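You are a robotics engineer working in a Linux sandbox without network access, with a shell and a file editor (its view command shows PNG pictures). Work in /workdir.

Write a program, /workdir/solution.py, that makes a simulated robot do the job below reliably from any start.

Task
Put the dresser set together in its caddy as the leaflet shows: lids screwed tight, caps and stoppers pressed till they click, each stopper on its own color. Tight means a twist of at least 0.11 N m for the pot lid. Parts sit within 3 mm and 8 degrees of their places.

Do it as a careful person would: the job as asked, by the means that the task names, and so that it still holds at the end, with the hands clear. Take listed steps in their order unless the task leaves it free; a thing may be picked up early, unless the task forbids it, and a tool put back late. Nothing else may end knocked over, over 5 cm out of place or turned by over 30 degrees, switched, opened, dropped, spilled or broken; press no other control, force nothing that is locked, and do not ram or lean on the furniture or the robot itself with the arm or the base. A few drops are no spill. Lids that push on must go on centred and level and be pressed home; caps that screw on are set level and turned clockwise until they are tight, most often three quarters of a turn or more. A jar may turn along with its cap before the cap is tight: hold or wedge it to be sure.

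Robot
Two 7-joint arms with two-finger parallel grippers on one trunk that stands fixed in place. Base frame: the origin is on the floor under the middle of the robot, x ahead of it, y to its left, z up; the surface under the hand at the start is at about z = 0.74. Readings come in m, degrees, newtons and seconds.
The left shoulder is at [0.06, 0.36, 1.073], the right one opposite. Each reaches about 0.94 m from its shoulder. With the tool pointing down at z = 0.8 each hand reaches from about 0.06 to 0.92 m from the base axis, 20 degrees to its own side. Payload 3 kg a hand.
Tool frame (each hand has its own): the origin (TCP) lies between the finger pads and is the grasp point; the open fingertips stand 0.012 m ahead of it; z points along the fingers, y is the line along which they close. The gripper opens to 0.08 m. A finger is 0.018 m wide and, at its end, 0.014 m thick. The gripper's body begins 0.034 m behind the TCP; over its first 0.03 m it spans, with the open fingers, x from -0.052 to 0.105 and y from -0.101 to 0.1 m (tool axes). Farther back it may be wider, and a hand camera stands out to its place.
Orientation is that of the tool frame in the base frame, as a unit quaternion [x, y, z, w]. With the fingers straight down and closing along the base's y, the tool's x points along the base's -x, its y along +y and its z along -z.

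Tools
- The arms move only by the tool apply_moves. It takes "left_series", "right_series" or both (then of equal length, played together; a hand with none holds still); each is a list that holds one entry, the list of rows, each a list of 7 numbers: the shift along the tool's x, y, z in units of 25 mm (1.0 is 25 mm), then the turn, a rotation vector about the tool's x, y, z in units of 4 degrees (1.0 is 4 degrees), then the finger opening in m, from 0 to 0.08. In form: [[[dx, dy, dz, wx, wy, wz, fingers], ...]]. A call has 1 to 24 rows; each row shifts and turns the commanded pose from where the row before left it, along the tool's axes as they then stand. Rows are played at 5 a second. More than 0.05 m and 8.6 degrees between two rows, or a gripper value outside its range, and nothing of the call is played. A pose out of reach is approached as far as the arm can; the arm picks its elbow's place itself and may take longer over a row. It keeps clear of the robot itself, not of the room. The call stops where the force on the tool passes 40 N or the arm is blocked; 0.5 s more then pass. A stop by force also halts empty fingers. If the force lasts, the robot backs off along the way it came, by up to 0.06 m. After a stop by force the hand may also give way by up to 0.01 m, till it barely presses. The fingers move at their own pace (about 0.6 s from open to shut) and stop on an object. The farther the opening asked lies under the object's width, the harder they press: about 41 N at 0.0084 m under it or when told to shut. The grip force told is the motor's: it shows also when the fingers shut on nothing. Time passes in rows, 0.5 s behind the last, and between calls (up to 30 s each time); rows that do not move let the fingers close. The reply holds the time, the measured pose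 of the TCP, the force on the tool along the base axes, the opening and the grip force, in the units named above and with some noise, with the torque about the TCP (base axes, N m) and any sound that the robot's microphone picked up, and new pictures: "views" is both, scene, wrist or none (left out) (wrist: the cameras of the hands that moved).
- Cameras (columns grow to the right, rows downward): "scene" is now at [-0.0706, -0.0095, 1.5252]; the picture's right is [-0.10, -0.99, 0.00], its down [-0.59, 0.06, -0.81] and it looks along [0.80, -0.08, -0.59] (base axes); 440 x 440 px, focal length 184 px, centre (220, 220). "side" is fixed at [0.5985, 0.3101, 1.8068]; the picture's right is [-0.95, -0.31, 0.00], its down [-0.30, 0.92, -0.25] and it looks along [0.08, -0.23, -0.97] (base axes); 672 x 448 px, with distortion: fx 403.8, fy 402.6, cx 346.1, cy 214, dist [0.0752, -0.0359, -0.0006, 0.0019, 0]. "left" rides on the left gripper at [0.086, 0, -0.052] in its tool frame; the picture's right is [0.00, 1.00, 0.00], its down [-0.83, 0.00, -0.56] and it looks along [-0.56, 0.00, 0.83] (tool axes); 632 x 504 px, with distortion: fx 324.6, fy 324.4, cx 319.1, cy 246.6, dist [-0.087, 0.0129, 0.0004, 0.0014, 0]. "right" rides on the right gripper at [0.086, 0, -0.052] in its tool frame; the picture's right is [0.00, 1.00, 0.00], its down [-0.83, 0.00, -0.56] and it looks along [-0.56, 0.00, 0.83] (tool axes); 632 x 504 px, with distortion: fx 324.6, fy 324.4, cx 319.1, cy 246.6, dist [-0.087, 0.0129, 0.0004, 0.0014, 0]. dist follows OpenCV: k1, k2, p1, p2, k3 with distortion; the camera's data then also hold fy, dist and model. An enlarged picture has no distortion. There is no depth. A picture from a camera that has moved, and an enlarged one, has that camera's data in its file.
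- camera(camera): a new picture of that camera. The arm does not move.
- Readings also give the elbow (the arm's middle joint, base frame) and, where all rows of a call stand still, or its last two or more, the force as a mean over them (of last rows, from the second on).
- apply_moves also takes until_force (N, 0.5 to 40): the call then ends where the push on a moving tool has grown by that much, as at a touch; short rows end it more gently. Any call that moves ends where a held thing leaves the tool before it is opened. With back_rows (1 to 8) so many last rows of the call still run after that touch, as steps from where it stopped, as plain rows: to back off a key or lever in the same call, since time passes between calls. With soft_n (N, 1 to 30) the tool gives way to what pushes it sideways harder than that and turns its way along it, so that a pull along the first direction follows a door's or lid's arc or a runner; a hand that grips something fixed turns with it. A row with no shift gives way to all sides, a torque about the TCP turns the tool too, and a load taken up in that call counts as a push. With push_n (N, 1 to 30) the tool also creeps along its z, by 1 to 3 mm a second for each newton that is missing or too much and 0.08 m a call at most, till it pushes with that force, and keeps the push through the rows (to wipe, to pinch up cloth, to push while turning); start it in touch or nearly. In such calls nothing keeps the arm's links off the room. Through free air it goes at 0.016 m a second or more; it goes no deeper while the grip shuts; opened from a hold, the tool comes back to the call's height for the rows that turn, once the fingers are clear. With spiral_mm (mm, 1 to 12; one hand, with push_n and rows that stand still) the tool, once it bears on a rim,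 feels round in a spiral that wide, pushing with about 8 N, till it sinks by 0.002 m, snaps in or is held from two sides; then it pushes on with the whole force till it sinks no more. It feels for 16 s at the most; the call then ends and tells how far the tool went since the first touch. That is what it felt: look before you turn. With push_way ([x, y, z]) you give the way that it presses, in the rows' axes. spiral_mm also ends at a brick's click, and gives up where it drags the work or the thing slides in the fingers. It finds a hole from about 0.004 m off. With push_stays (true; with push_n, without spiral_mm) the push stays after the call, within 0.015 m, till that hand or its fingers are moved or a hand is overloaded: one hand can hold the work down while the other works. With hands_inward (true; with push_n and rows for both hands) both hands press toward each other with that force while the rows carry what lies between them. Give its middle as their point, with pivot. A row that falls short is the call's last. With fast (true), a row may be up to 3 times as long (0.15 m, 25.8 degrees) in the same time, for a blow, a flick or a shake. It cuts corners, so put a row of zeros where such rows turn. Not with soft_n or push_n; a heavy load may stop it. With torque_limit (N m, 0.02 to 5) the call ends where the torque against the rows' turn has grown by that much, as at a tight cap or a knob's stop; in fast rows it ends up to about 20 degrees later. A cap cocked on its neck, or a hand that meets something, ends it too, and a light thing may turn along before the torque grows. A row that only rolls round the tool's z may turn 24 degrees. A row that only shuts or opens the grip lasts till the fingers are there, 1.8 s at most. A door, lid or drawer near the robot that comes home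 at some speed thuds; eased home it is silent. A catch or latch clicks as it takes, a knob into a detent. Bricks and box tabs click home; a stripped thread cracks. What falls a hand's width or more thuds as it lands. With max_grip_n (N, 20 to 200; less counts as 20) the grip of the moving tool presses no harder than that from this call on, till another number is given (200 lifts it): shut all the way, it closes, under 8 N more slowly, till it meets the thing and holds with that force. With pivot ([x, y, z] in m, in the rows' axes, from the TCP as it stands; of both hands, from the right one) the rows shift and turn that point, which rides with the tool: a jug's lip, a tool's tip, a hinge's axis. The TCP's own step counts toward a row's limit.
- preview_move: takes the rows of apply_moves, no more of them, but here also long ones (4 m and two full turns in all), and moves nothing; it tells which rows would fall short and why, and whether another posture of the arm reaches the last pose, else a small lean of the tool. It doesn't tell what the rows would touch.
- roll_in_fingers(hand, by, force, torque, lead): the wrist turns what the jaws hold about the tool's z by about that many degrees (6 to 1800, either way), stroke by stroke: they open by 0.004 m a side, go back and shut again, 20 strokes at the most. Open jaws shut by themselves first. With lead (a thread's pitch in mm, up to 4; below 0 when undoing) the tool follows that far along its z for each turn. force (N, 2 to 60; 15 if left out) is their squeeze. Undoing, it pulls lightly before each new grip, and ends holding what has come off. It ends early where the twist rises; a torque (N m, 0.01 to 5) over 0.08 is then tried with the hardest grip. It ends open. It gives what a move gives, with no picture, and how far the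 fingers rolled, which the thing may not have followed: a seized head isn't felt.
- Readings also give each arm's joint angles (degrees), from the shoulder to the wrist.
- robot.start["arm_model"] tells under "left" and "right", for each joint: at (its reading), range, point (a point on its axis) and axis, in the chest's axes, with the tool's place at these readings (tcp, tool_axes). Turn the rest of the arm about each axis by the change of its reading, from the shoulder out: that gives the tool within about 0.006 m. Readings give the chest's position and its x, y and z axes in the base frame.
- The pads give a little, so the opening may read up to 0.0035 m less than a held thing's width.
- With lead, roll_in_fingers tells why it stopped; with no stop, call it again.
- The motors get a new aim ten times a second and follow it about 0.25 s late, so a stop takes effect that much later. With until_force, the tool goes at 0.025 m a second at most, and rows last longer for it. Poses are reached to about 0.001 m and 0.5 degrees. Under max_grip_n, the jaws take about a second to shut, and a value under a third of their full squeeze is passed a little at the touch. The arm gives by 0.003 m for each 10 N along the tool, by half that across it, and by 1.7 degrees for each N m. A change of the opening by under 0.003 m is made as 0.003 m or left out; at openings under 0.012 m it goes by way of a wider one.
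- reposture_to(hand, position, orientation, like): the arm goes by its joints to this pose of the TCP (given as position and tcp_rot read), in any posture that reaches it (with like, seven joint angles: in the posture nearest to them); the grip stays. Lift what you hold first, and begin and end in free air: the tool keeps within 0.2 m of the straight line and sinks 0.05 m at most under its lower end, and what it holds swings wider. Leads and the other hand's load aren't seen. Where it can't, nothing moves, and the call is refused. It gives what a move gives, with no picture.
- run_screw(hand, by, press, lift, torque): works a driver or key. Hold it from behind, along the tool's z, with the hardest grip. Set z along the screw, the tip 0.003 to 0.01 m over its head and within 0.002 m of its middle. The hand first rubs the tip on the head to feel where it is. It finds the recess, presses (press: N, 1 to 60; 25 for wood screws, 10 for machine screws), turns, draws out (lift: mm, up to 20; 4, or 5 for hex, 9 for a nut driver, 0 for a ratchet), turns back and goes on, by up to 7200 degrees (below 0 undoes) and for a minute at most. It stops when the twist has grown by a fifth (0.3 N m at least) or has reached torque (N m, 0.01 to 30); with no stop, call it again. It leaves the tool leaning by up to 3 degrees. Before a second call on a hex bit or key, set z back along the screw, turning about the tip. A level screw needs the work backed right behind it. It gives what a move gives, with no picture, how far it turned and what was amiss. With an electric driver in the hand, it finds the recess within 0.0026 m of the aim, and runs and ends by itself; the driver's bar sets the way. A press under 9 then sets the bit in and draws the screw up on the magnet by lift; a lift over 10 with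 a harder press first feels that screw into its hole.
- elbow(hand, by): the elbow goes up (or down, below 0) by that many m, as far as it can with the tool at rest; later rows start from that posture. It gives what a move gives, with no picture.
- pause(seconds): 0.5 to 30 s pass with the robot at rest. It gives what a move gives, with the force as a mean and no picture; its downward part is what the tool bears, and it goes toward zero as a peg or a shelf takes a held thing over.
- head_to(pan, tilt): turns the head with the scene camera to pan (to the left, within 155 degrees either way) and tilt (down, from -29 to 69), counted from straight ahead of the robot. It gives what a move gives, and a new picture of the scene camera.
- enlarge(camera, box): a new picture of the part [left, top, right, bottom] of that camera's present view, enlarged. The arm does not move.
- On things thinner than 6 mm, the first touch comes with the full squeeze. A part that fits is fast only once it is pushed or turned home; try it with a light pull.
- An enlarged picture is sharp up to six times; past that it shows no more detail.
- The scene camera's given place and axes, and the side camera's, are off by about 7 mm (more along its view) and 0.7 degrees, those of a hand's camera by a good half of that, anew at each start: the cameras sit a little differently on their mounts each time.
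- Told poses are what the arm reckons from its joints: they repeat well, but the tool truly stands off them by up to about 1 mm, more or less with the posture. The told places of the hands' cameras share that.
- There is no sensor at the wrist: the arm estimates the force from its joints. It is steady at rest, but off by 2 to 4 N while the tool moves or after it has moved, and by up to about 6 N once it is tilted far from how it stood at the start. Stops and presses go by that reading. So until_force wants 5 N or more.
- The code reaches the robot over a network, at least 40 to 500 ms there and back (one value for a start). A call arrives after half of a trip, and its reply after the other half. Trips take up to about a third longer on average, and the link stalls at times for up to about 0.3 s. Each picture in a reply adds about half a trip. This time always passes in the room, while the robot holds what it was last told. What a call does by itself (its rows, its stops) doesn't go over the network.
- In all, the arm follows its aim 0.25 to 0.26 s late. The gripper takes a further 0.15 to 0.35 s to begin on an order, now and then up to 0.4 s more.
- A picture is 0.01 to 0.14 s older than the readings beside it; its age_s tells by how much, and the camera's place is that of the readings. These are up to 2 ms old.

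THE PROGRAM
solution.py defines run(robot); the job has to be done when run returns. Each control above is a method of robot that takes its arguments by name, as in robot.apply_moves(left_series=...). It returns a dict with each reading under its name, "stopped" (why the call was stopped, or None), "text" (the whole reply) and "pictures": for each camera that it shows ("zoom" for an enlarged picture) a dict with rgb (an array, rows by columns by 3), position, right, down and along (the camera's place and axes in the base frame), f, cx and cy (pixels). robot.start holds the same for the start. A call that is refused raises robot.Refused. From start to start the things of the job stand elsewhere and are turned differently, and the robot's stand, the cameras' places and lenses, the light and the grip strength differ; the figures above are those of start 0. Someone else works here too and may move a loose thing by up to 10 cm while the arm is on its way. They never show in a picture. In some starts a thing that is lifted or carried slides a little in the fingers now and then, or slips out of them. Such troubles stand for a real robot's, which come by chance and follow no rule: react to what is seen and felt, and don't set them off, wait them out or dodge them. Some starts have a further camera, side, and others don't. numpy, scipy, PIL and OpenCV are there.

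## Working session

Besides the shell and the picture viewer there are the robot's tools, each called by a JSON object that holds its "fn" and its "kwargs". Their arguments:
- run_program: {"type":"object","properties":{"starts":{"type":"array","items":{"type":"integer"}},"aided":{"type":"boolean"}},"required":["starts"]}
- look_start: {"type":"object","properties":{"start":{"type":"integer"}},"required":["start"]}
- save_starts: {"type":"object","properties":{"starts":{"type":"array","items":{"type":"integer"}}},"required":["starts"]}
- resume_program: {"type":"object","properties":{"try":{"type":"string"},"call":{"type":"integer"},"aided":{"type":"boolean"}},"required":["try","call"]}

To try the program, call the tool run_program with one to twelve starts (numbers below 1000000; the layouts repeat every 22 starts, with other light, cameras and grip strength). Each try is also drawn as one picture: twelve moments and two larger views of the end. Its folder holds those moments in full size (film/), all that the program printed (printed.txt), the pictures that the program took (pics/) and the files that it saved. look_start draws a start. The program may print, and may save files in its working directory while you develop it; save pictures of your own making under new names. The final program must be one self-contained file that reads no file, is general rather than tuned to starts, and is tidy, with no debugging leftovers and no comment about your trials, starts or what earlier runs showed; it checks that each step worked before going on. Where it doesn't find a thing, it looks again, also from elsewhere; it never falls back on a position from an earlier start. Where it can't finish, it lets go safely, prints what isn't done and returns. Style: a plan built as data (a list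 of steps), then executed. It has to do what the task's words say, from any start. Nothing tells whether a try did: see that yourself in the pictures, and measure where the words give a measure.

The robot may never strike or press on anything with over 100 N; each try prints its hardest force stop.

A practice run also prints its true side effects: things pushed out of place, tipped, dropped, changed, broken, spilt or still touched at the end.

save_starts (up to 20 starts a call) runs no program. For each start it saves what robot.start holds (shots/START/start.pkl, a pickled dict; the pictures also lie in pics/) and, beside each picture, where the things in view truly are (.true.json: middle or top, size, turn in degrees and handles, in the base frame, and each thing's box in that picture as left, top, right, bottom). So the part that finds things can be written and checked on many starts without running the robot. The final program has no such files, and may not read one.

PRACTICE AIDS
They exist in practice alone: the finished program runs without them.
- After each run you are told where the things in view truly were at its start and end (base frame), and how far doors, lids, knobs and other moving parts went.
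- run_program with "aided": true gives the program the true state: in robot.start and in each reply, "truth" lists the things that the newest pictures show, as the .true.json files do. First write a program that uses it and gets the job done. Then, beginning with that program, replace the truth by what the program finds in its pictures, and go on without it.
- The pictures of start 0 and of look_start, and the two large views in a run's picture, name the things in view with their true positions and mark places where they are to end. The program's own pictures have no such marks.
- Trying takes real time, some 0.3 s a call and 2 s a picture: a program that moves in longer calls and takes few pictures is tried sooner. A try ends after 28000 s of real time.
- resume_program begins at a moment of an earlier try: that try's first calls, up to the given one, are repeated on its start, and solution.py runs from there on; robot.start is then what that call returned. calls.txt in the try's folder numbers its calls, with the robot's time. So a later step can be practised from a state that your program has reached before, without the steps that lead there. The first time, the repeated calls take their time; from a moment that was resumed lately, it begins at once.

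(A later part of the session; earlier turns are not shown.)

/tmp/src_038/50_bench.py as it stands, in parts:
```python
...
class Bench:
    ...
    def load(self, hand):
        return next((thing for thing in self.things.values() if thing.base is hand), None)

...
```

View /tmp/m98.png

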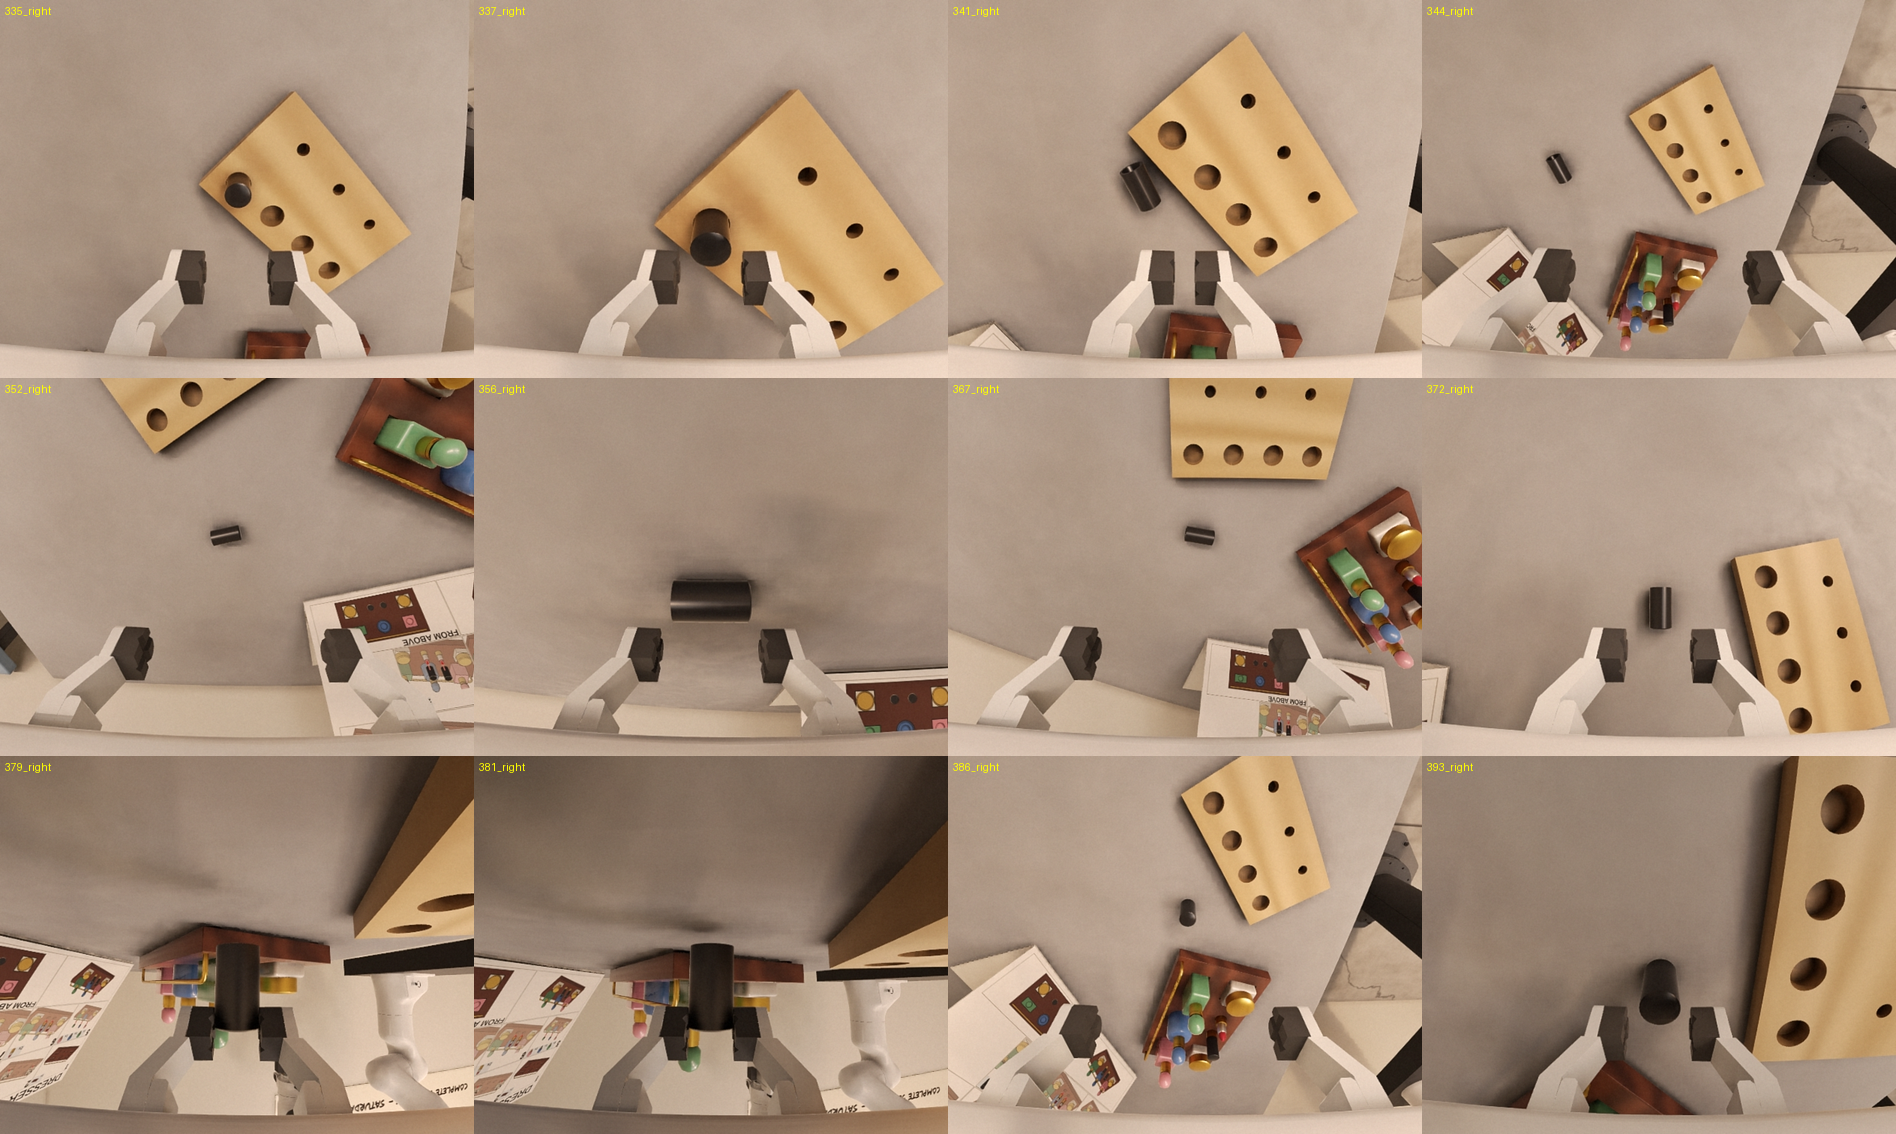

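View /tmp/m9x.png

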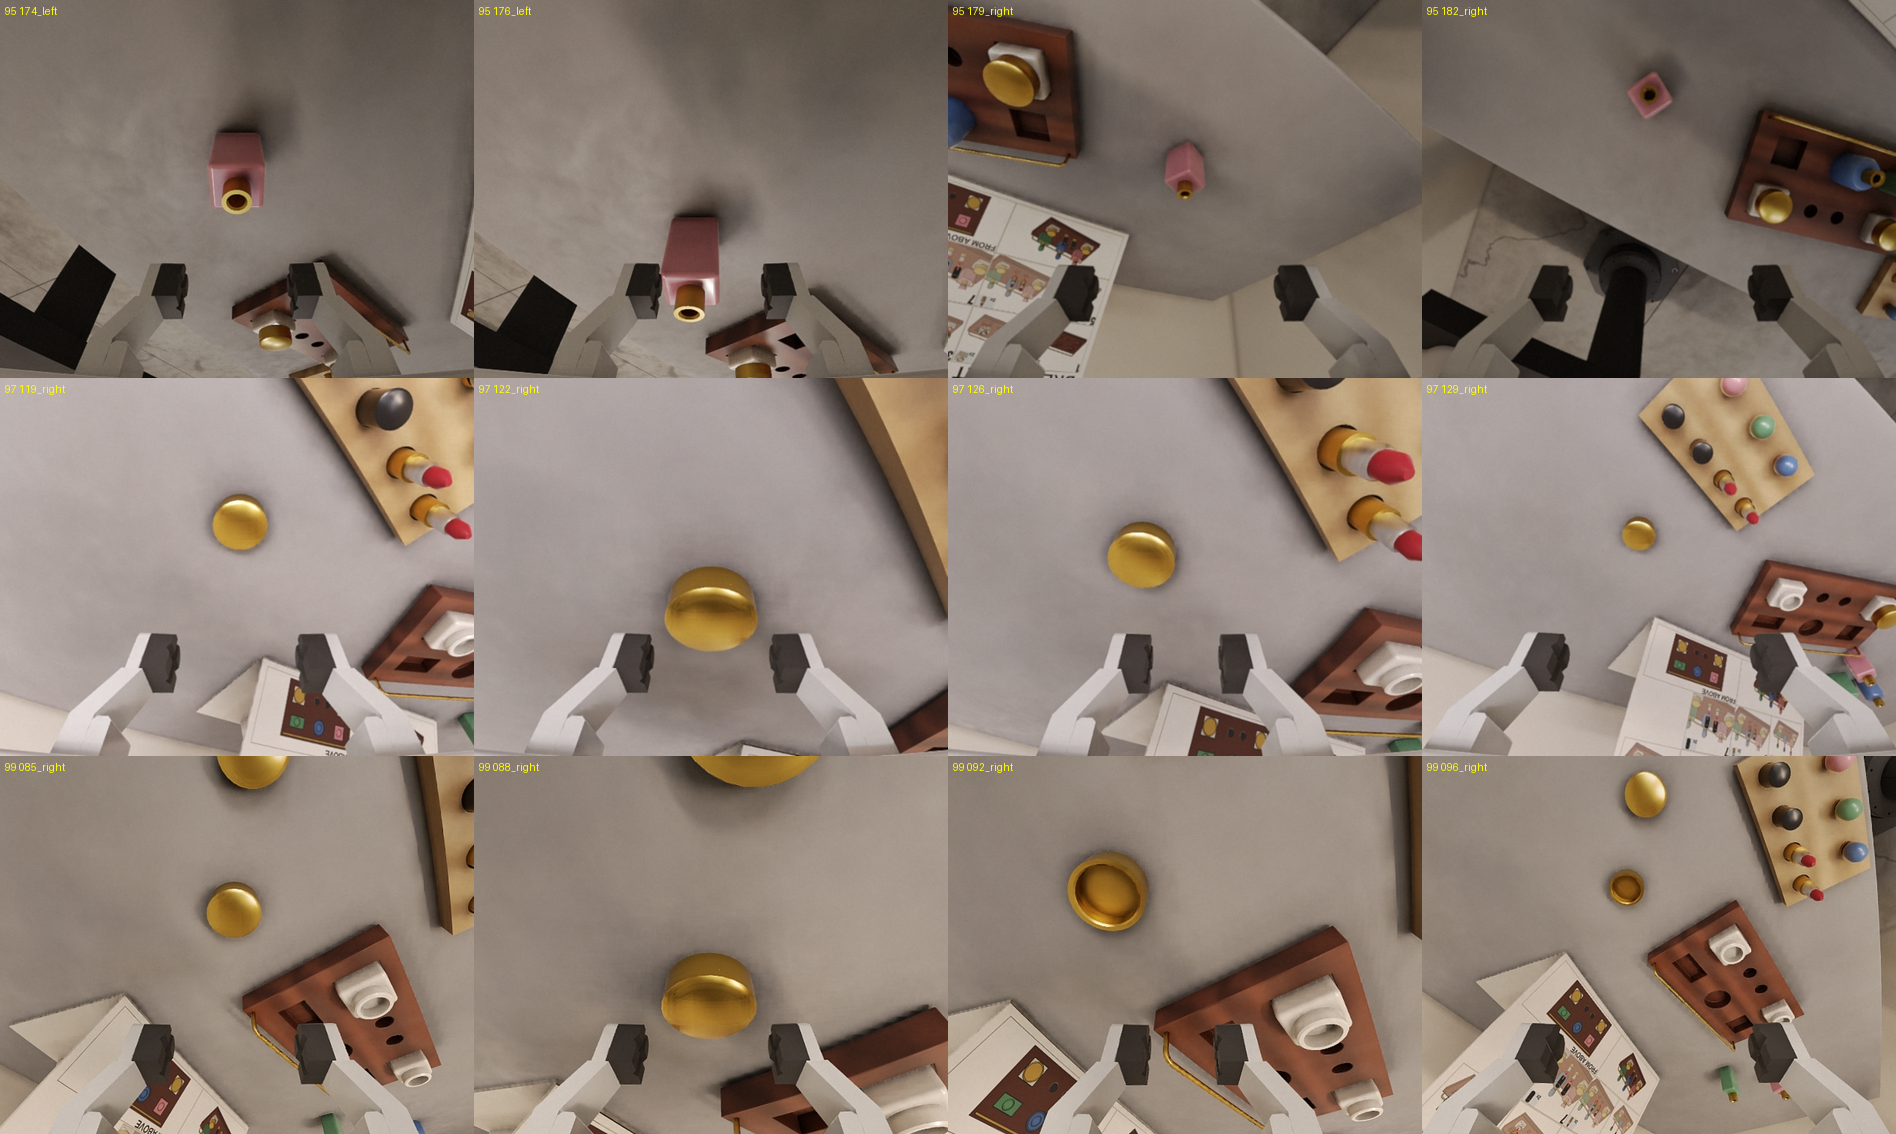

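{"fn": "run_program", "kwargs": {"starts": [101,102,103,104,105,106,107,108,109,110,111,112]}}

```text
start 101: the program ran to its end; ended at 802 s after 317 calls; force stops 0; side effects: none; picture: runs/040_start101/film.png
truly, at the start (base frame, m): dresser caddy middle [0.789, -0.038, 0.764], turned -100.0 degrees; scent bottle middle [0.767, 0.315, 0.775], turned -103.0 degrees; scent bottle middle [0.914, 0.362, 0.775], turned -98.0 degrees; scent bottle middle [0.828, 0.217, 0.775], turned -109.0 degrees; cream pot middle [0.585, 0.172, 0.76], turned -76.0 degrees; open lipstick middle [0.697, -0.236, 0.773], turned -75.0 degrees; cream pot middle [0.576, 0.311, 0.76], turned -81.0 degrees; open lipstick middle [0.709, -0.278, 0.773], turned -75.0 degrees; bottle stopper middle [0.67, -0.364, 0.765], turned -75.0 degrees; bottle stopper middle [0.643, -0.267, 0.765], turned -75.0 degrees; bottle stopper middle [0.656, -0.315, 0.765], turned -75.0 degrees; pot lid middle [0.886, -0.255, 0.748], turned -56.0 degrees; lipstick cap middle [0.72, -0.321, 0.763], turned -75.0 degrees; pot lid middle [0.836, -0.336, 0.748], turned -84.0 degrees; lipstick cap middle [0.732, -0.363, 0.763], turned -75.0 degrees; stopper board middle [0.685, -0.307, 0.748], turned -75.0 degrees
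truly, at the end (base frame, m): dresser caddy middle [0.789, -0.038, 0.764], turned -100.0 degrees; scent bottle middle [0.836, 0.04, 0.783], turned 170.0 degrees; scent bottle middle [0.822, -0.043, 0.783], turned -123.0 degrees; scent bottle middle [0.807, -0.126, 0.783], turned -100.0 degrees; cream pot middle [0.738, -0.123, 0.768], turned -100.0 degrees; open lipstick middle [0.757, -0.01, 0.777], turned 4.0 degrees; cream pot middle [0.769, 0.059, 0.768], turned -10.0 degrees; open lipstick middle [0.75, -0.053, 0.777], turned 140.0 degrees; bottle stopper middle [0.836, 0.04, 0.828], turned 5.0 degrees; bottle stopper middle [0.822, -0.043, 0.828], turned 50.0 degrees; bottle stopper middle [0.807, -0.126, 0.828], turned -66.0 degrees; pot lid middle [0.769, 0.059, 0.787], turned 128.0 degrees; lipstick cap middle [0.757, -0.01, 0.795], turned -53.0 degrees; pot lid middle [0.738, -0.123, 0.787], turned 116.0 degrees; lipstick cap middle [0.75, -0.053, 0.795], turned -70.0 degrees; stopper board middle [0.685, -0.307, 0.748], turned -75.0 degrees

start 102: the program ran to its end; ended at 761 s after 297 calls; force stops 0; side effects: none; picture: runs/040_start102/film.png
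truly, at the start (base frame, m): dresser caddy middle [0.746, -0.009, 0.764], turned -118.0 degrees; scent bottle middle [0.77, 0.22, 0.775], turned -118.0 degrees; scent bottle middle [0.712, 0.411, 0.775], turned -51.0 degrees; scent bottle middle [0.865, 0.212, 0.775], turned -102.0 degrees; cream pot middle [0.598, 0.198, 0.76], turned -100.0 degrees; open lipstick middle [0.684, -0.27, 0.773], turned -100.0 degrees; cream pot middle [0.687, 0.251, 0.76], turned -70.0 degrees; open lipstick middle [0.676, -0.313, 0.773], turned -100.0 degrees; bottle stopper middle [0.604, -0.373, 0.765], turned -100.0 degrees; bottle stopper middle [0.622, -0.275, 0.765], turned -100.0 degrees; bottle stopper middle [0.613, -0.324, 0.765], turned -100.0 degrees; pot lid middle [0.759, -0.213, 0.748], turned -126.0 degrees; lipstick cap middle [0.668, -0.356, 0.763], turned -100.0 degrees; pot lid middle [0.919, -0.353, 0.748], turned -112.0 degrees; lipstick cap middle [0.66, -0.4, 0.763], turned -100.0 degrees; stopper board middle [0.642, -0.329, 0.748], turned -100.0 degrees
truly, at the end (base frame, m): dresser caddy middle [0.747, -0.009, 0.764], turned -118.0 degrees; scent bottle middle [0.816, 0.051, 0.783], turned -118.0 degrees; scent bottle middle [0.775, -0.024, 0.783], turned -3.0 degrees; scent bottle middle [0.736, -0.099, 0.783], turned -118.0 degrees; cream pot middle [0.672, -0.073, 0.768], turned -116.0 degrees; open lipstick middle [0.725, 0.027, 0.777], turned -88.0 degrees; cream pot middle [0.758, 0.09, 0.768], turned -118.0 degrees; open lipstick middle [0.705, -0.011, 0.777], turned -102.0 degrees; bottle stopper middle [0.816, 0.051, 0.828], turned 2.0 degrees; bottle stopper middle [0.775, -0.024, 0.828], turned -15.0 degrees; bottle stopper middle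 [0.736, -0.099, 0.828], turned -87.0 degrees; pot lid middle [0.672, -0.073, 0.787], turned 72.0 degrees; lipstick cap middle [0.725, 0.027, 0.795], turned -58.0 degrees; pot lid middle [0.758, 0.09, 0.787], turned 67.0 degrees; lipstick cap middle [0.705, -0.011, 0.795], turned -58.0 degrees; stopper board middle [0.642, -0.329, 0.748], turned -100.0 degrees

start 103: the program ran to its end; ended at 909 s after 335 calls; force stops 0; side effects: none; picture: runs/040_start103/film.png
truly, at the start (base frame, m): dresser caddy middle [0.774, 0.015, 0.764], turned -106.0 degrees; scent bottle middle [0.751, 0.312, 0.775], turned -121.0 degrees; scent bottle middle [0.859, 0.409, 0.775], turned -90.0 degrees; scent bottle middle [0.945, 0.206, 0.775], turned -95.0 degrees; cream pot middle [0.616, 0.222, 0.76], turned -102.0 degrees; open lipstick middle [0.744, -0.202, 0.773], turned -98.0 degrees; cream pot middle [0.658, 0.313, 0.76], turned -88.0 degrees; open lipstick middle [0.738, -0.245, 0.773], turned -98.0 degrees; bottle stopper middle [0.668, -0.308, 0.765], turned -98.0 degrees; bottle stopper middle [0.682, -0.209, 0.765], turned -98.0 degrees; bottle stopper middle [0.675, -0.258, 0.765], turned -98.0 degrees; pot lid middle [0.888, -0.182, 0.748], turned -60.0 degrees; lipstick cap middle [0.731, -0.289, 0.763], turned -98.0 degrees; pot lid middle [0.819, -0.343, 0.748], turned -91.0 degrees; lipstick cap middle [0.725, -0.332, 0.763], turned -98.0 degrees; stopper board middle [0.705, -0.263, 0.748], turned -98.0 degrees
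truly, at the end (base frame, m): dresser caddy middle [0.774, 0.016, 0.764], turned -106.0 degrees; scent bottle middle [0.83, 0.088, 0.783], turned 164.0 degrees; scent bottle middle [0.806, 0.006, 0.783], turned -121.0 degrees; scent bottle middle [0.783, -0.075, 0.783], turned -106.0 degrees; cream pot middle [0.714, -0.063, 0.768], turned -104.0 degrees; open lipstick middle [0.745, 0.046, 0.777], turned -15.0 degrees; cream pot middle [0.764, 0.114, 0.768], turned -106.0 degrees; open lipstick middle [0.734, 0.004, 0.777], turned 89.0 degrees; bottle stopper middle [0.83, 0.088, 0.828], turned -167.0 degrees; bottle stopper middle [0.806, 0.006, 0.828], turned -31.0 degrees; bottle stopper middle [0.783, -0.075, 0.828], turned -90.0 degrees; pot lid middle [0.764, 0.114, 0.787], turned 149.0 degrees; lipstick cap middle [0.745, 0.046, 0.795], turned -62.0 degrees; pot lid middle [0.714, -0.063, 0.787], turned 119.0 degrees; lipstick cap middle [0.734, 0.004, 0.795], turned -61.0 degrees

start 104: the program ran to its end; ended at 811 s after 332 calls; force stops 0; side effects: none; picture: runs/040_start104/film.png
truly, at the start (base frame, m): dresser caddy middle [0.764, 0.026, 0.764], turned -90.0 degrees; scent bottle middle [0.777, 0.338, 0.775], turned -69.0 degrees; scent bottle middle [0.936, 0.39, 0.775], turned -56.0 degrees; scent bottle middle [0.902, 0.225, 0.775], turned -61.0 degrees; cream pot middle [0.588, 0.21, 0.76], turned -102.0 degrees; open lipstick middle [0.674, -0.217, 0.773], turned -64.0 degrees; cream pot middle [0.774, 0.239, 0.76], turned -57.0 degrees; open lipstick middle [0.693, -0.257, 0.773], turned -64.0 degrees; bottle stopper middle [0.67, -0.348, 0.765], turned -64.0 degrees; bottle stopper middle [0.627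, -0.258, 0.765], turned -64.0 degrees; bottle stopper middle [0.649, -0.303, 0.765], turned -64.0 degrees; pot lid middle [0.803, -0.27, 0.748], turned -95.0 degrees; lipstick cap middle [0.712, -0.296, 0.763], turned -64.0 degrees; pot lid middle [0.854, -0.34, 0.748], turned -82.0 degrees; lipstick cap middle [0.731, -0.336, 0.763], turned -64.0 degrees; stopper board middle [0.676, -0.29, 0.748], turned -64.0 degrees
truly, at the end (base frame, m): dresser caddy middle [0.767, 0.025, 0.764], turned -92.0 degrees; scent bottle middle [0.804, 0.109, 0.783], turned -2.0 degrees; scent bottle middle [0.801, 0.024, 0.783], turned -42.0 degrees; scent bottle middle [0.797, -0.061, 0.783], turned -92.0 degrees; cream pot middle [0.727, -0.065, 0.768], turned -93.0 degrees; open lipstick middle [0.733, 0.048, 0.777], turned 29.0 degrees; cream pot middle [0.734, 0.119, 0.768], turned -92.0 degrees; open lipstick middle [0.731, 0.005, 0.777], turned -47.0 degrees; bottle stopper middle [0.804, 0.109, 0.828], turned -62.0 degrees; bottle stopper middle [0.801, 0.024, 0.828], turned -17.0 degrees; bottle stopper middle [0.797, -0.061, 0.828], turned -3.0 degrees; pot lid middle [0.727, -0.065, 0.787], turned 98.0 degrees; lipstick cap middle [0.733, 0.048, 0.795], turned -46.0 degrees; pot lid middle [0.734, 0.119, 0.787], turned 116.0 degrees; lipstick cap middle [0.731, 0.005, 0.795], turned -2.0 degrees; stopper board middle [0.675, -0.29, 0.748], turned -64.0 degrees

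start 105: the program ran to its end; ended at 829 s after 321 calls; force stops 0; side effects: none; picture: runs/040_start105/film.png
truly, at the start (base frame, m): dresser caddy middle [0.777, -0.047, 0.764], turned -104.0 degrees; scent bottle middle [0.883, 0.328, 0.775], turned -70.0 degrees; scent bottle middle [0.926, 0.259, 0.775], turned -115.0 degrees; scent bottle middle [0.769, 0.154, 0.775], turned -114.0 degrees; cream pot middle [0.635, 0.262, 0.76], turned -117.0 degrees; open lipstick middle [0.652, -0.248, 0.773], turned -97.0 degrees; cream pot middle [0.793, 0.383, 0.76], turned -130.0 degrees; open lipstick middle [0.647, -0.292, 0.773], turned -97.0 degrees; bottle stopper middle [0.579, -0.357, 0.765], turned -97.0 degrees; bottle stopper middle [0.59, -0.257, 0.765], turned -97.0 degrees; bottle stopper middle [0.585, -0.307, 0.765], turned -97.0 degrees; pot lid middle [0.722, -0.263, 0.748], turned -101.0 degrees; lipstick cap middle [0.642, -0.336, 0.763], turned -97.0 degrees; pot lid middle [0.834, -0.361, 0.748], turned -76.0 degrees; lipstick cap middle [0.637, -0.38, 0.763], turned -97.0 degrees; stopper board middle [0.614, -0.311, 0.748], turned -97.0 degrees
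truly, at the end (base frame, m): dresser caddy middle [0.778, -0.047, 0.764], turned -104.0 degrees; scent bottle middle [0.831, 0.028, 0.783], turned -104.0 degrees; scent bottle middle [0.81, -0.055, 0.783], turned -113.0 degrees; scent bottle middle [0.79, -0.137, 0.783], turned -104.0 degrees; cream pot middle [0.72, -0.128, 0.768], turned 76.0 degrees; open lipstick middle [0.748, -0.016, 0.777], turned -119.0 degrees; cream pot middle [0.765, 0.051, 0.768], turned 165.0 degrees; open lipstick middle [0.738, -0.059, 0.777], turned -89.0 degrees; bottle stopper middle [0.831, 0.028, 0.828], turned 5.0 degrees; bottle stopper middle [0.81, -0.055, 0.828], turned 16.0 degrees; bottle stopper middle [0.79, -0.137, 0.828], turned -53.0 degrees; pot lid middle [0.72, -0.128, 0.787], turned 98.0 degrees; lipstick cap middle [0.748, -0.016, 0.795], turned -29.0 degrees; pot lid middle [0.765, 0.051, 0.787], turned 105.0 degrees; lipstick cap middle [0.738, -0.059, 0.795], turned -59.0 degrees; stopper board middle [0.615, -0.311, 0.748], turned -96.0 degrees

start 106: the program ran to its end; ended at 823 s after 326 calls; force stops 0; side effects: none; picture: runs/040_start106/film.png
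truly, at the start (base frame, m): dresser caddy middle [0.756, -0.042, 0.764], turned -80.0 degrees; scent bottle middle [0.869, 0.218, 0.775], turned -79.0 degrees; scent bottle middle [0.883, 0.331, 0.775], turned -86.0 degrees; scent bottle middle [0.754, 0.185, 0.775], turned -117.0 degrees; cream pot middle [0.677, 0.177, 0.76], turned -105.0 degrees; open lipstick middle [0.733, -0.252, 0.773], turned -80.0 degrees; cream pot middle [0.709, 0.283, 0.76], turned -109.0 degrees; open lipstick middle [0.741, -0.296, 0.773], turned -80.0 degrees; bottle stopper middle [0.694, -0.377, 0.765], turned -80.0 degrees; bottle stopper middle [0.677, -0.278, 0.765], turned -80.0 degrees; bottle stopper middle [0.685, -0.327, 0.765], turned -80.0 degrees; pot lid middle [0.865, -0.24, 0.748], turned -102.0 degrees; lipstick cap middle [0.748, -0.339, 0.763], turned -80.0 degrees; pot lid middle [0.828, -0.358, 0.748], turned -109.0 degrees; lipstick cap middle [0.756, -0.382, 0.763], turned -80.0 degrees; stopper board middle [0.715, -0.322, 0.748], turned -80.0 degrees
truly, at the end (base frame, m): dresser caddy middle [0.756, -0.042, 0.764], turned -80.0 degrees; scent bottle middle [0.774, 0.048, 0.783], turned -80.0 degrees; scent bottle middle [0.787, -0.036, 0.783], turned 153.0 degrees; scent bottle middle [0.804, -0.119, 0.783], turned -80.0 degrees; cream pot middle [0.704, 0.043, 0.768], turned -79.0 degrees; open lipstick middle [0.716, -0.026, 0.777], turned -112.0 degrees; cream pot middle [0.736, -0.138, 0.768], turned -80.0 degrees; open lipstick middle [0.724, -0.069, 0.777], turned -66.0 degrees; bottle stopper middle [0.774, 0.048, 0.828], turned -141.0 degrees; bottle stopper middle [0.787, -0.036, 0.828], turned -7.0 degrees; bottle stopper middle [0.804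, -0.119, 0.828], turned -64.0 degrees; pot lid middle [0.704, 0.043, 0.787], turned 119.0 degrees; lipstick cap middle [0.716, -0.026, 0.795], turned -36.0 degrees; pot lid middle [0.736, -0.138, 0.787], turned 97.0 degrees; lipstick cap middle [0.724, -0.069, 0.795], turned -49.0 degrees; stopper board middle [0.715, -0.322, 0.748], turned -80.0 degrees

start 107: the program ran to its end; ended at 791 s after 314 calls; force stops 0; side effects: none; picture: runs/040_start107/film.png
truly, at the start (base frame, m): dresser caddy middle [0.768, -0.036, 0.764], turned -67.0 degrees; scent bottle middle [0.881, 0.331, 0.775], turned -95.0 degrees; scent bottle middle [0.875, 0.42, 0.775], turned -100.0 degrees; scent bottle middle [0.877, 0.191, 0.775], turned -76.0 degrees; cream pot middle [0.8, 0.176, 0.76], turned -124.0 degrees; open lipstick middle [0.676, -0.252, 0.773], turned -62.0 degrees; cream pot middle [0.754, 0.301, 0.76], turned -128.0 degrees; open lipstick middle [0.696, -0.291, 0.773], turned -62.0 degrees; bottle stopper middle [0.676, -0.383, 0.765], turned -62.0 degrees; bottle stopper middle [0.63, -0.294, 0.765], turned -62.0 degrees; bottle stopper middle [0.653, -0.339, 0.765], turned -62.0 degrees; pot lid middle [0.817, -0.246, 0.748], turned -115.0 degrees; lipstick cap middle [0.716, -0.33, 0.763], turned -62.0 degrees; pot lid middle [0.811, -0.376, 0.748], turned -102.0 degrees; lipstick cap middle [0.737, -0.369, 0.763], turned -62.0 degrees; stopper board middle [0.68, -0.325, 0.748], turned -62.0 degrees
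truly, at the end (base frame, m): dresser caddy middle [0.769, -0.036, 0.764], turned -68.0 degrees; scent bottle middle [0.768, 0.055, 0.783], turned -68.0 degrees; scent bottle middle [0.8, -0.023, 0.783], turned -137.0 degrees; scent bottle middle [0.831, -0.102, 0.783], turned -68.0 degrees; cream pot middle [0.701, 0.036, 0.768], turned -158.0 degrees; open lipstick middle [0.727, -0.029, 0.777], turned -38.0 degrees; cream pot middle [0.77, -0.135, 0.768], turned -157.0 degrees; open lipstick middle [0.744, -0.07, 0.777], turned -36.0 degrees; bottle stopper middle [0.768, 0.055, 0.828], turned 68.0 degrees; bottle stopper middle [0.8, -0.023, 0.828], turned -142.0 degrees; bottle stopper middle [0.831, -0.102, 0.828], turned 36.0 degrees; pot lid middle [0.701, 0.036, 0.787], turned 87.0 degrees; lipstick cap middle [0.727, -0.029, 0.795], turned -8.0 degrees; pot lid middle [0.77, -0.135, 0.787], turned 100.0 degrees; lipstick cap middle [0.744, -0.07, 0.795], turned -22.0 degrees; stopper board middle [0.68, -0.325, 0.748], turned -62.0 degrees

start 108: the program ran to its end; ended at 819 s after 325 calls; force stops 0; side effects: none; picture: runs/040_start108/film.png
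truly, at the start (base frame, m): dresser caddy middle [0.759, -0.022, 0.764], turned -77.0 degrees; scent bottle middle [0.803, 0.258, 0.775], turned -84.0 degrees; scent bottle middle [0.744, 0.423, 0.775], turned -126.0 degrees; scent bottle middle [0.785, 0.172, 0.775], turned -94.0 degrees; cream pot middle [0.612, 0.115, 0.76], turned -76.0 degrees; open lipstick middle [0.723, -0.297, 0.773], turned -77.0 degrees; cream pot middle [0.646, 0.355, 0.76], turned -122.0 degrees; open lipstick middle [0.732, -0.34, 0.773], turned -77.0 degrees; bottle stopper middle [0.689, -0.424, 0.765], turned -77.0 degrees; bottle stopper middle [0.668, -0.326, 0.765], turned -77.0 degrees; bottle stopper middle [0.679, -0.375, 0.765], turned -77.0 degrees; pot lid middle [0.881, -0.274, 0.748], turned -119.0 degrees; lipstick cap middle [0.742, -0.383, 0.763], turned -77.0 degrees; pot lid middle [0.842, -0.377, 0.748], turned -71.0 degrees; lipstick cap middle [0.751, -0.426, 0.763], turned -77.0 degrees; stopper board middle [0.708, -0.368, 0.748], turned -77.0 degrees
truly, at the end (base frame, m): dresser caddy middle [0.76, -0.022, 0.764], turned -77.0 degrees; scent bottle middle [0.773, 0.068, 0.783], turned -78.0 degrees; scent bottle middle [0.792, -0.014, 0.783], turned 155.0 degrees; scent bottle middle [0.811, -0.098, 0.783], turned -78.0 degrees; cream pot middle [0.704, 0.06, 0.768], turned -76.0 degrees; open lipstick middle [0.72, -0.008, 0.777], turned -91.0 degrees; cream pot middle [0.745, -0.12, 0.768], turned -76.0 degrees; open lipstick middle [0.73, -0.052, 0.777], turned -62.0 degrees; bottle stopper middle [0.773, 0.068, 0.828], turned 28.0 degrees; bottle stopper middle [0.792, -0.014, 0.828], turned -136.0 degrees; bottle stopper middle [0.811, -0.098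, 0.828], turned -5.0 degrees; pot lid middle [0.704, 0.06, 0.787], turned 75.0 degrees; lipstick cap middle [0.72, -0.008, 0.795], turned -32.0 degrees; pot lid middle [0.745, -0.12, 0.787], turned 138.0 degrees; lipstick cap middle [0.73, -0.052, 0.795], turned -46.0 degrees; stopper board middle [0.707, -0.368, 0.748], turned -78.0 degrees

start 109: the program ran to its end; ended at 1124 s after 361 calls; force stops 0; side effects: none; picture: runs/040_start109/film.png
truly, at the start (base frame, m): dresser caddy middle [0.741, 0.007, 0.764], turned -82.0 degrees; scent bottle middle [0.855, 0.301, 0.775], turned -107.0 degrees; scent bottle middle [0.846, 0.41, 0.775], turned -73.0 degrees; scent bottle middle [0.788, 0.227, 0.775], turned -124.0 degrees; cream pot middle [0.619, 0.251, 0.76], turned -65.0 degrees; open lipstick middle [0.754, -0.274, 0.773], turned -116.0 degrees; cream pot middle [0.706, 0.223, 0.76], turned -84.0 degrees; open lipstick middle [0.735, -0.314, 0.773], turned -116.0 degrees; bottle stopper middle [0.649, -0.352, 0.765], turned -116.0 degrees; bottle stopper middle [0.693, -0.262, 0.765], turned -116.0 degrees; bottle stopper middle [0.671, -0.307, 0.765], turned -116.0 degrees; pot lid middle [0.853, -0.186, 0.748], turned -99.0 degrees; lipstick cap middle [0.715, -0.353, 0.763], turned -116.0 degrees; pot lid middle [0.916, -0.265, 0.748], turned -85.0 degrees; lipstick cap middle [0.696, -0.393, 0.763], turned -116.0 degrees; stopper board middle [0.698, -0.32, 0.748], turned -116.0 degrees
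truly, at the end (base frame, m): dresser caddy middle [0.741, 0.007, 0.764], turned -83.0 degrees; scent bottle middle [0.765, 0.095, 0.783], turned -83.0 degrees; scent bottle middle [0.774, 0.01, 0.783], turned -96.0 degrees; scent bottle middle [0.785, -0.073, 0.783], turned -83.0 degrees; cream pot middle [0.717, -0.089, 0.768], turned 98.0 degrees; open lipstick middle [0.704, 0.024, 0.777], turned -113.0 degrees; cream pot middle [0.695, 0.094, 0.768], turned -83.0 degrees; open lipstick middle [0.709, -0.019, 0.777], turned -69.0 degrees; bottle stopper middle [0.765, 0.095, 0.828], turned 37.0 degrees; bottle stopper middle [0.774, 0.01, 0.828], turned 11.0 degrees; bottle stopper middle [0.785, -0.073, 0.828], turned -98.0 degrees; pot lid middle [0.695, 0.094, 0.787], turned 104.0 degrees; lipstick cap middle [0.704, 0.024, 0.795], turned 7.0 degrees; pot lid middle [0.717, -0.089, 0.787], turned 72.0 degrees; lipstick cap middle [0.709, -0.019, 0.795], turned -46.0 degrees; stopper board middle [0.698, -0.32, 0.748], turned -116.0 degrees

start 110: the program ran to its end; ended at 790 s after 307 calls; force stops 0; side effects: none; picture: runs/040_start110/film.png
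truly, at the start (base frame, m): dresser caddy middle [0.76, 0.01, 0.764], turned -116.0 degrees; scent bottle middle [0.871, 0.32, 0.775], turned -114.0 degrees; scent bottle middle [0.944, 0.306, 0.775], turned -93.0 degrees; scent bottle middle [0.796, 0.234, 0.775], turned -78.0 degrees; cream pot middle [0.604, 0.21, 0.76], turned -81.0 degrees; open lipstick middle [0.748, -0.301, 0.773], turned -117.0 degrees; cream pot middle [0.694, 0.342, 0.76], turned -74.0 degrees; open lipstick middle [0.728, -0.34, 0.773], turned -117.0 degrees; bottle stopper middle [0.642, -0.378, 0.765], turned -117.0 degrees; bottle stopper middle [0.687, -0.288, 0.765], turned -117.0 degrees; bottle stopper middle [0.665, -0.333, 0.765], turned -117.0 degrees; pot lid middle [0.744, -0.189, 0.748], turned -62.0 degrees; lipstick cap middle [0.709, -0.38, 0.763], turned -117.0 degrees; pot lid middle [0.859, -0.305, 0.748], turned -85.0 degrees; lipstick cap middle [0.689, -0.419, 0.763], turned -117.0 degrees; stopper board middle [0.692, -0.346, 0.748], turned -117.0 degrees
truly, at the end (base frame, m): dresser caddy middle [0.76, 0.011, 0.764], turned -116.0 degrees; scent bottle middle [0.827, 0.072, 0.783], turned -116.0 degrees; scent bottle middle [0.79, -0.003, 0.783], turned -74.0 degrees; scent bottle middle [0.752, -0.079, 0.783], turned -116.0 degrees; cream pot middle [0.687, -0.056, 0.768], turned -116.0 degrees; open lipstick middle [0.737, 0.046, 0.777], turned -57.0 degrees; cream pot middle [0.767, 0.109, 0.768], turned -115.0 degrees; open lipstick middle [0.718, 0.007, 0.777], turned 157.0 degrees; bottle stopper middle [0.827, 0.072, 0.828], turned -70.0 degrees; bottle stopper middle [0.79, -0.003, 0.828], turned -26.0 degrees; bottle stopper middle [0.752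, -0.079, 0.828], turned -100.0 degrees; pot lid middle [0.687, -0.056, 0.787], turned 136.0 degrees; lipstick cap middle [0.737, 0.046, 0.795], turned -12.0 degrees; pot lid middle [0.767, 0.109, 0.787], turned 160.0 degrees; lipstick cap middle [0.718, 0.007, 0.795], turned -86.0 degrees; stopper board middle [0.691, -0.346, 0.748], turned -117.0 degrees

start 111: the program ran to its end; ended at 1012 s after 378 calls; force stops 0; side effects: none; picture: runs/040_start111/film.png
truly, at the start (base frame, m): dresser caddy middle [0.814, -0.038, 0.764], turned -91.0 degrees; scent bottle middle [0.765, 0.32, 0.775], turned -106.0 degrees; scent bottle middle [0.763, 0.418, 0.775], turned -83.0 degrees; scent bottle middle [0.795, 0.21, 0.775], turned -127.0 degrees; cream pot middle [0.609, 0.201, 0.76], turned -123.0 degrees; open lipstick middle [0.738, -0.272, 0.773], turned -109.0 degrees; cream pot middle [0.58, 0.28, 0.76], turned -97.0 degrees; open lipstick middle [0.724, -0.314, 0.773], turned -109.0 degrees; bottle stopper middle [0.644, -0.363, 0.765], turned -109.0 degrees; bottle stopper middle [0.676, -0.268, 0.765], turned -109.0 degrees; bottle stopper middle [0.66, -0.315, 0.765], turned -109.0 degrees; pot lid middle [0.818, -0.235, 0.748], turned -103.0 degrees; lipstick cap middle [0.71, -0.355, 0.763], turned -109.0 degrees; pot lid middle [0.833, -0.31, 0.748], turned -107.0 degrees; lipstick cap middle [0.696, -0.397, 0.763], turned -109.0 degrees; stopper board middle [0.689, -0.325, 0.748], turned -109.0 degrees
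truly, at the end (base frame, m): dresser caddy middle [0.813, -0.038, 0.764], turned -91.0 degrees; scent bottle middle [0.849, 0.046, 0.783], turned 178.0 degrees; scent bottle middle [0.846, -0.038, 0.783], turned -49.0 degrees; scent bottle middle [0.844, -0.123, 0.783], turned -91.0 degrees; cream pot middle [0.775, -0.129, 0.768], turned -92.0 degrees; open lipstick middle [0.778, -0.015, 0.777], turned -136.0 degrees; cream pot middle [0.779, 0.055, 0.768], turned 88.0 degrees; open lipstick middle [0.777, -0.058, 0.777], turned -167.0 degrees; bottle stopper middle [0.849, 0.046, 0.828], turned -151.0 degrees; bottle stopper middle [0.846, -0.038, 0.828], turned -48.0 degrees; bottle stopper middle [0.844, -0.123, 0.828], turned 29.0 degrees; pot lid middle [0.775, -0.129, 0.787], turned 90.0 degrees; lipstick cap middle [0.778, -0.015, 0.795], turned -77.0 degrees; pot lid middle [0.779, 0.055, 0.787], turned 115.0 degrees; lipstick cap middle [0.777, -0.058, 0.795], turned -47.0 degrees; stopper board middle [0.688, -0.325, 0.748], turned -108.0 degrees

start 112: the program ran to its end; ended at 780 s after 296 calls; force stops 0; side effects: none; picture: runs/040_start112/film.png
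truly, at the start (base frame, m): dresser caddy middle [0.749, -0.018, 0.764], turned -99.0 degrees; scent bottle middle [0.864, 0.18, 0.775], turned -109.0 degrees; scent bottle middle [0.895, 0.34, 0.775], turned -70.0 degrees; scent bottle middle [0.792, 0.214, 0.775], turned -61.0 degrees; cream pot middle [0.724, 0.226, 0.76], turned -107.0 degrees; open lipstick middle [0.674, -0.248, 0.773], turned -81.0 degrees; cream pot middle [0.743, 0.36, 0.76], turned -75.0 degrees; open lipstick middle [0.681, -0.292, 0.773], turned -81.0 degrees; bottle stopper middle [0.633, -0.372, 0.765], turned -81.0 degrees; bottle stopper middle [0.617, -0.273, 0.765], turned -81.0 degrees; bottle stopper middle [0.625, -0.323, 0.765], turned -81.0 degrees; pot lid middle [0.811, -0.275, 0.748], turned -87.0 degrees; lipstick cap middle [0.688, -0.335, 0.763], turned -81.0 degrees; pot lid middle [0.79, -0.373, 0.748], turned -124.0 degrees; lipstick cap middle [0.695, -0.379, 0.763], turned -81.0 degrees; stopper board middle [0.655, -0.318, 0.748], turned -81.0 degrees
truly, at the end (base frame, m): dresser caddy middle [0.749, -0.019, 0.764], turned -100.0 degrees; scent bottle middle [0.796, 0.06, 0.783], turned -99.0 degrees; scent bottle middle [0.782, -0.024, 0.783], turned -113.0 degrees; scent bottle middle [0.768, -0.107, 0.783], turned -100.0 degrees; cream pot middle [0.698, -0.103, 0.768], turned -98.0 degrees; open lipstick middle [0.717, 0.009, 0.777], turned -114.0 degrees; cream pot middle [0.728, 0.078, 0.768], turned -99.0 degrees; open lipstick middle [0.71, -0.035, 0.777], turned -71.0 degrees; bottle stopper middle [0.796, 0.06, 0.828], turned 6.0 degrees; bottle stopper middle [0.782, -0.024, 0.828], turned 5.0 degrees; bottle stopper middle [0.768, -0.107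, 0.828], turned -72.0 degrees; pot lid middle [0.728, 0.078, 0.787], turned 128.0 degrees; lipstick cap middle [0.717, 0.009, 0.795], turned 127.0 degrees; pot lid middle [0.698, -0.103, 0.787], turned 78.0 degrees; lipstick cap middle [0.71, -0.035, 0.795], turned -11.0 degrees; stopper board middle [0.655, -0.318, 0.748], turned -81.0 degrees
```

```bash
cd /workdir; for s in $(seq 101 112); do echo -n "$s: printed=[$(cat runs/040_start$s/printed.txt 2>/dev/null)] "; echo; done
python - <<'E'
import json,glob,os
for s in range(101,113):
    fs=sorted(glob.glob(f'/workdir/runs/040_start{s}/pics/*.json'))
    fs=[f for f in fs if 'scene' not in f and 'side' not in os.path.basename(f)]
    hi=[]
    for k,f in enumerate(fs):
        b=os.path.basename(f); d=json.load(open(f)); n=int(b[:3])
        if n>30 and d['position'][2]>1.0: hi.append(b[:-5])
    print(s,hi)
E
```

```text
101: printed=[] 
102: printed=[] 
103: printed=[] 
104: printed=[] 
105: printed=[] 
106: printed=[] 
107: printed=[] 
108: printed=[] 
109: printed=[] 
110: printed=[] 
111: printed=[] 
112: printed=[] 
101 []
102 ['031_right', '034_left', '037_right']
103 ['032_right', '035_left', '038_right']
104 ['031_right', '034_left']
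105 ['033_left', '193_left', '194_left']
106 []
107 []
108 ['058_left', '059_left', '061_left']
109 ['166_left', '168_left', '169_left', '212_left', '213_left', '216_left']
110 []
111 ['032_right', '035_left', '038_right']
112 ['040_left', '041_left', '043_left']
```

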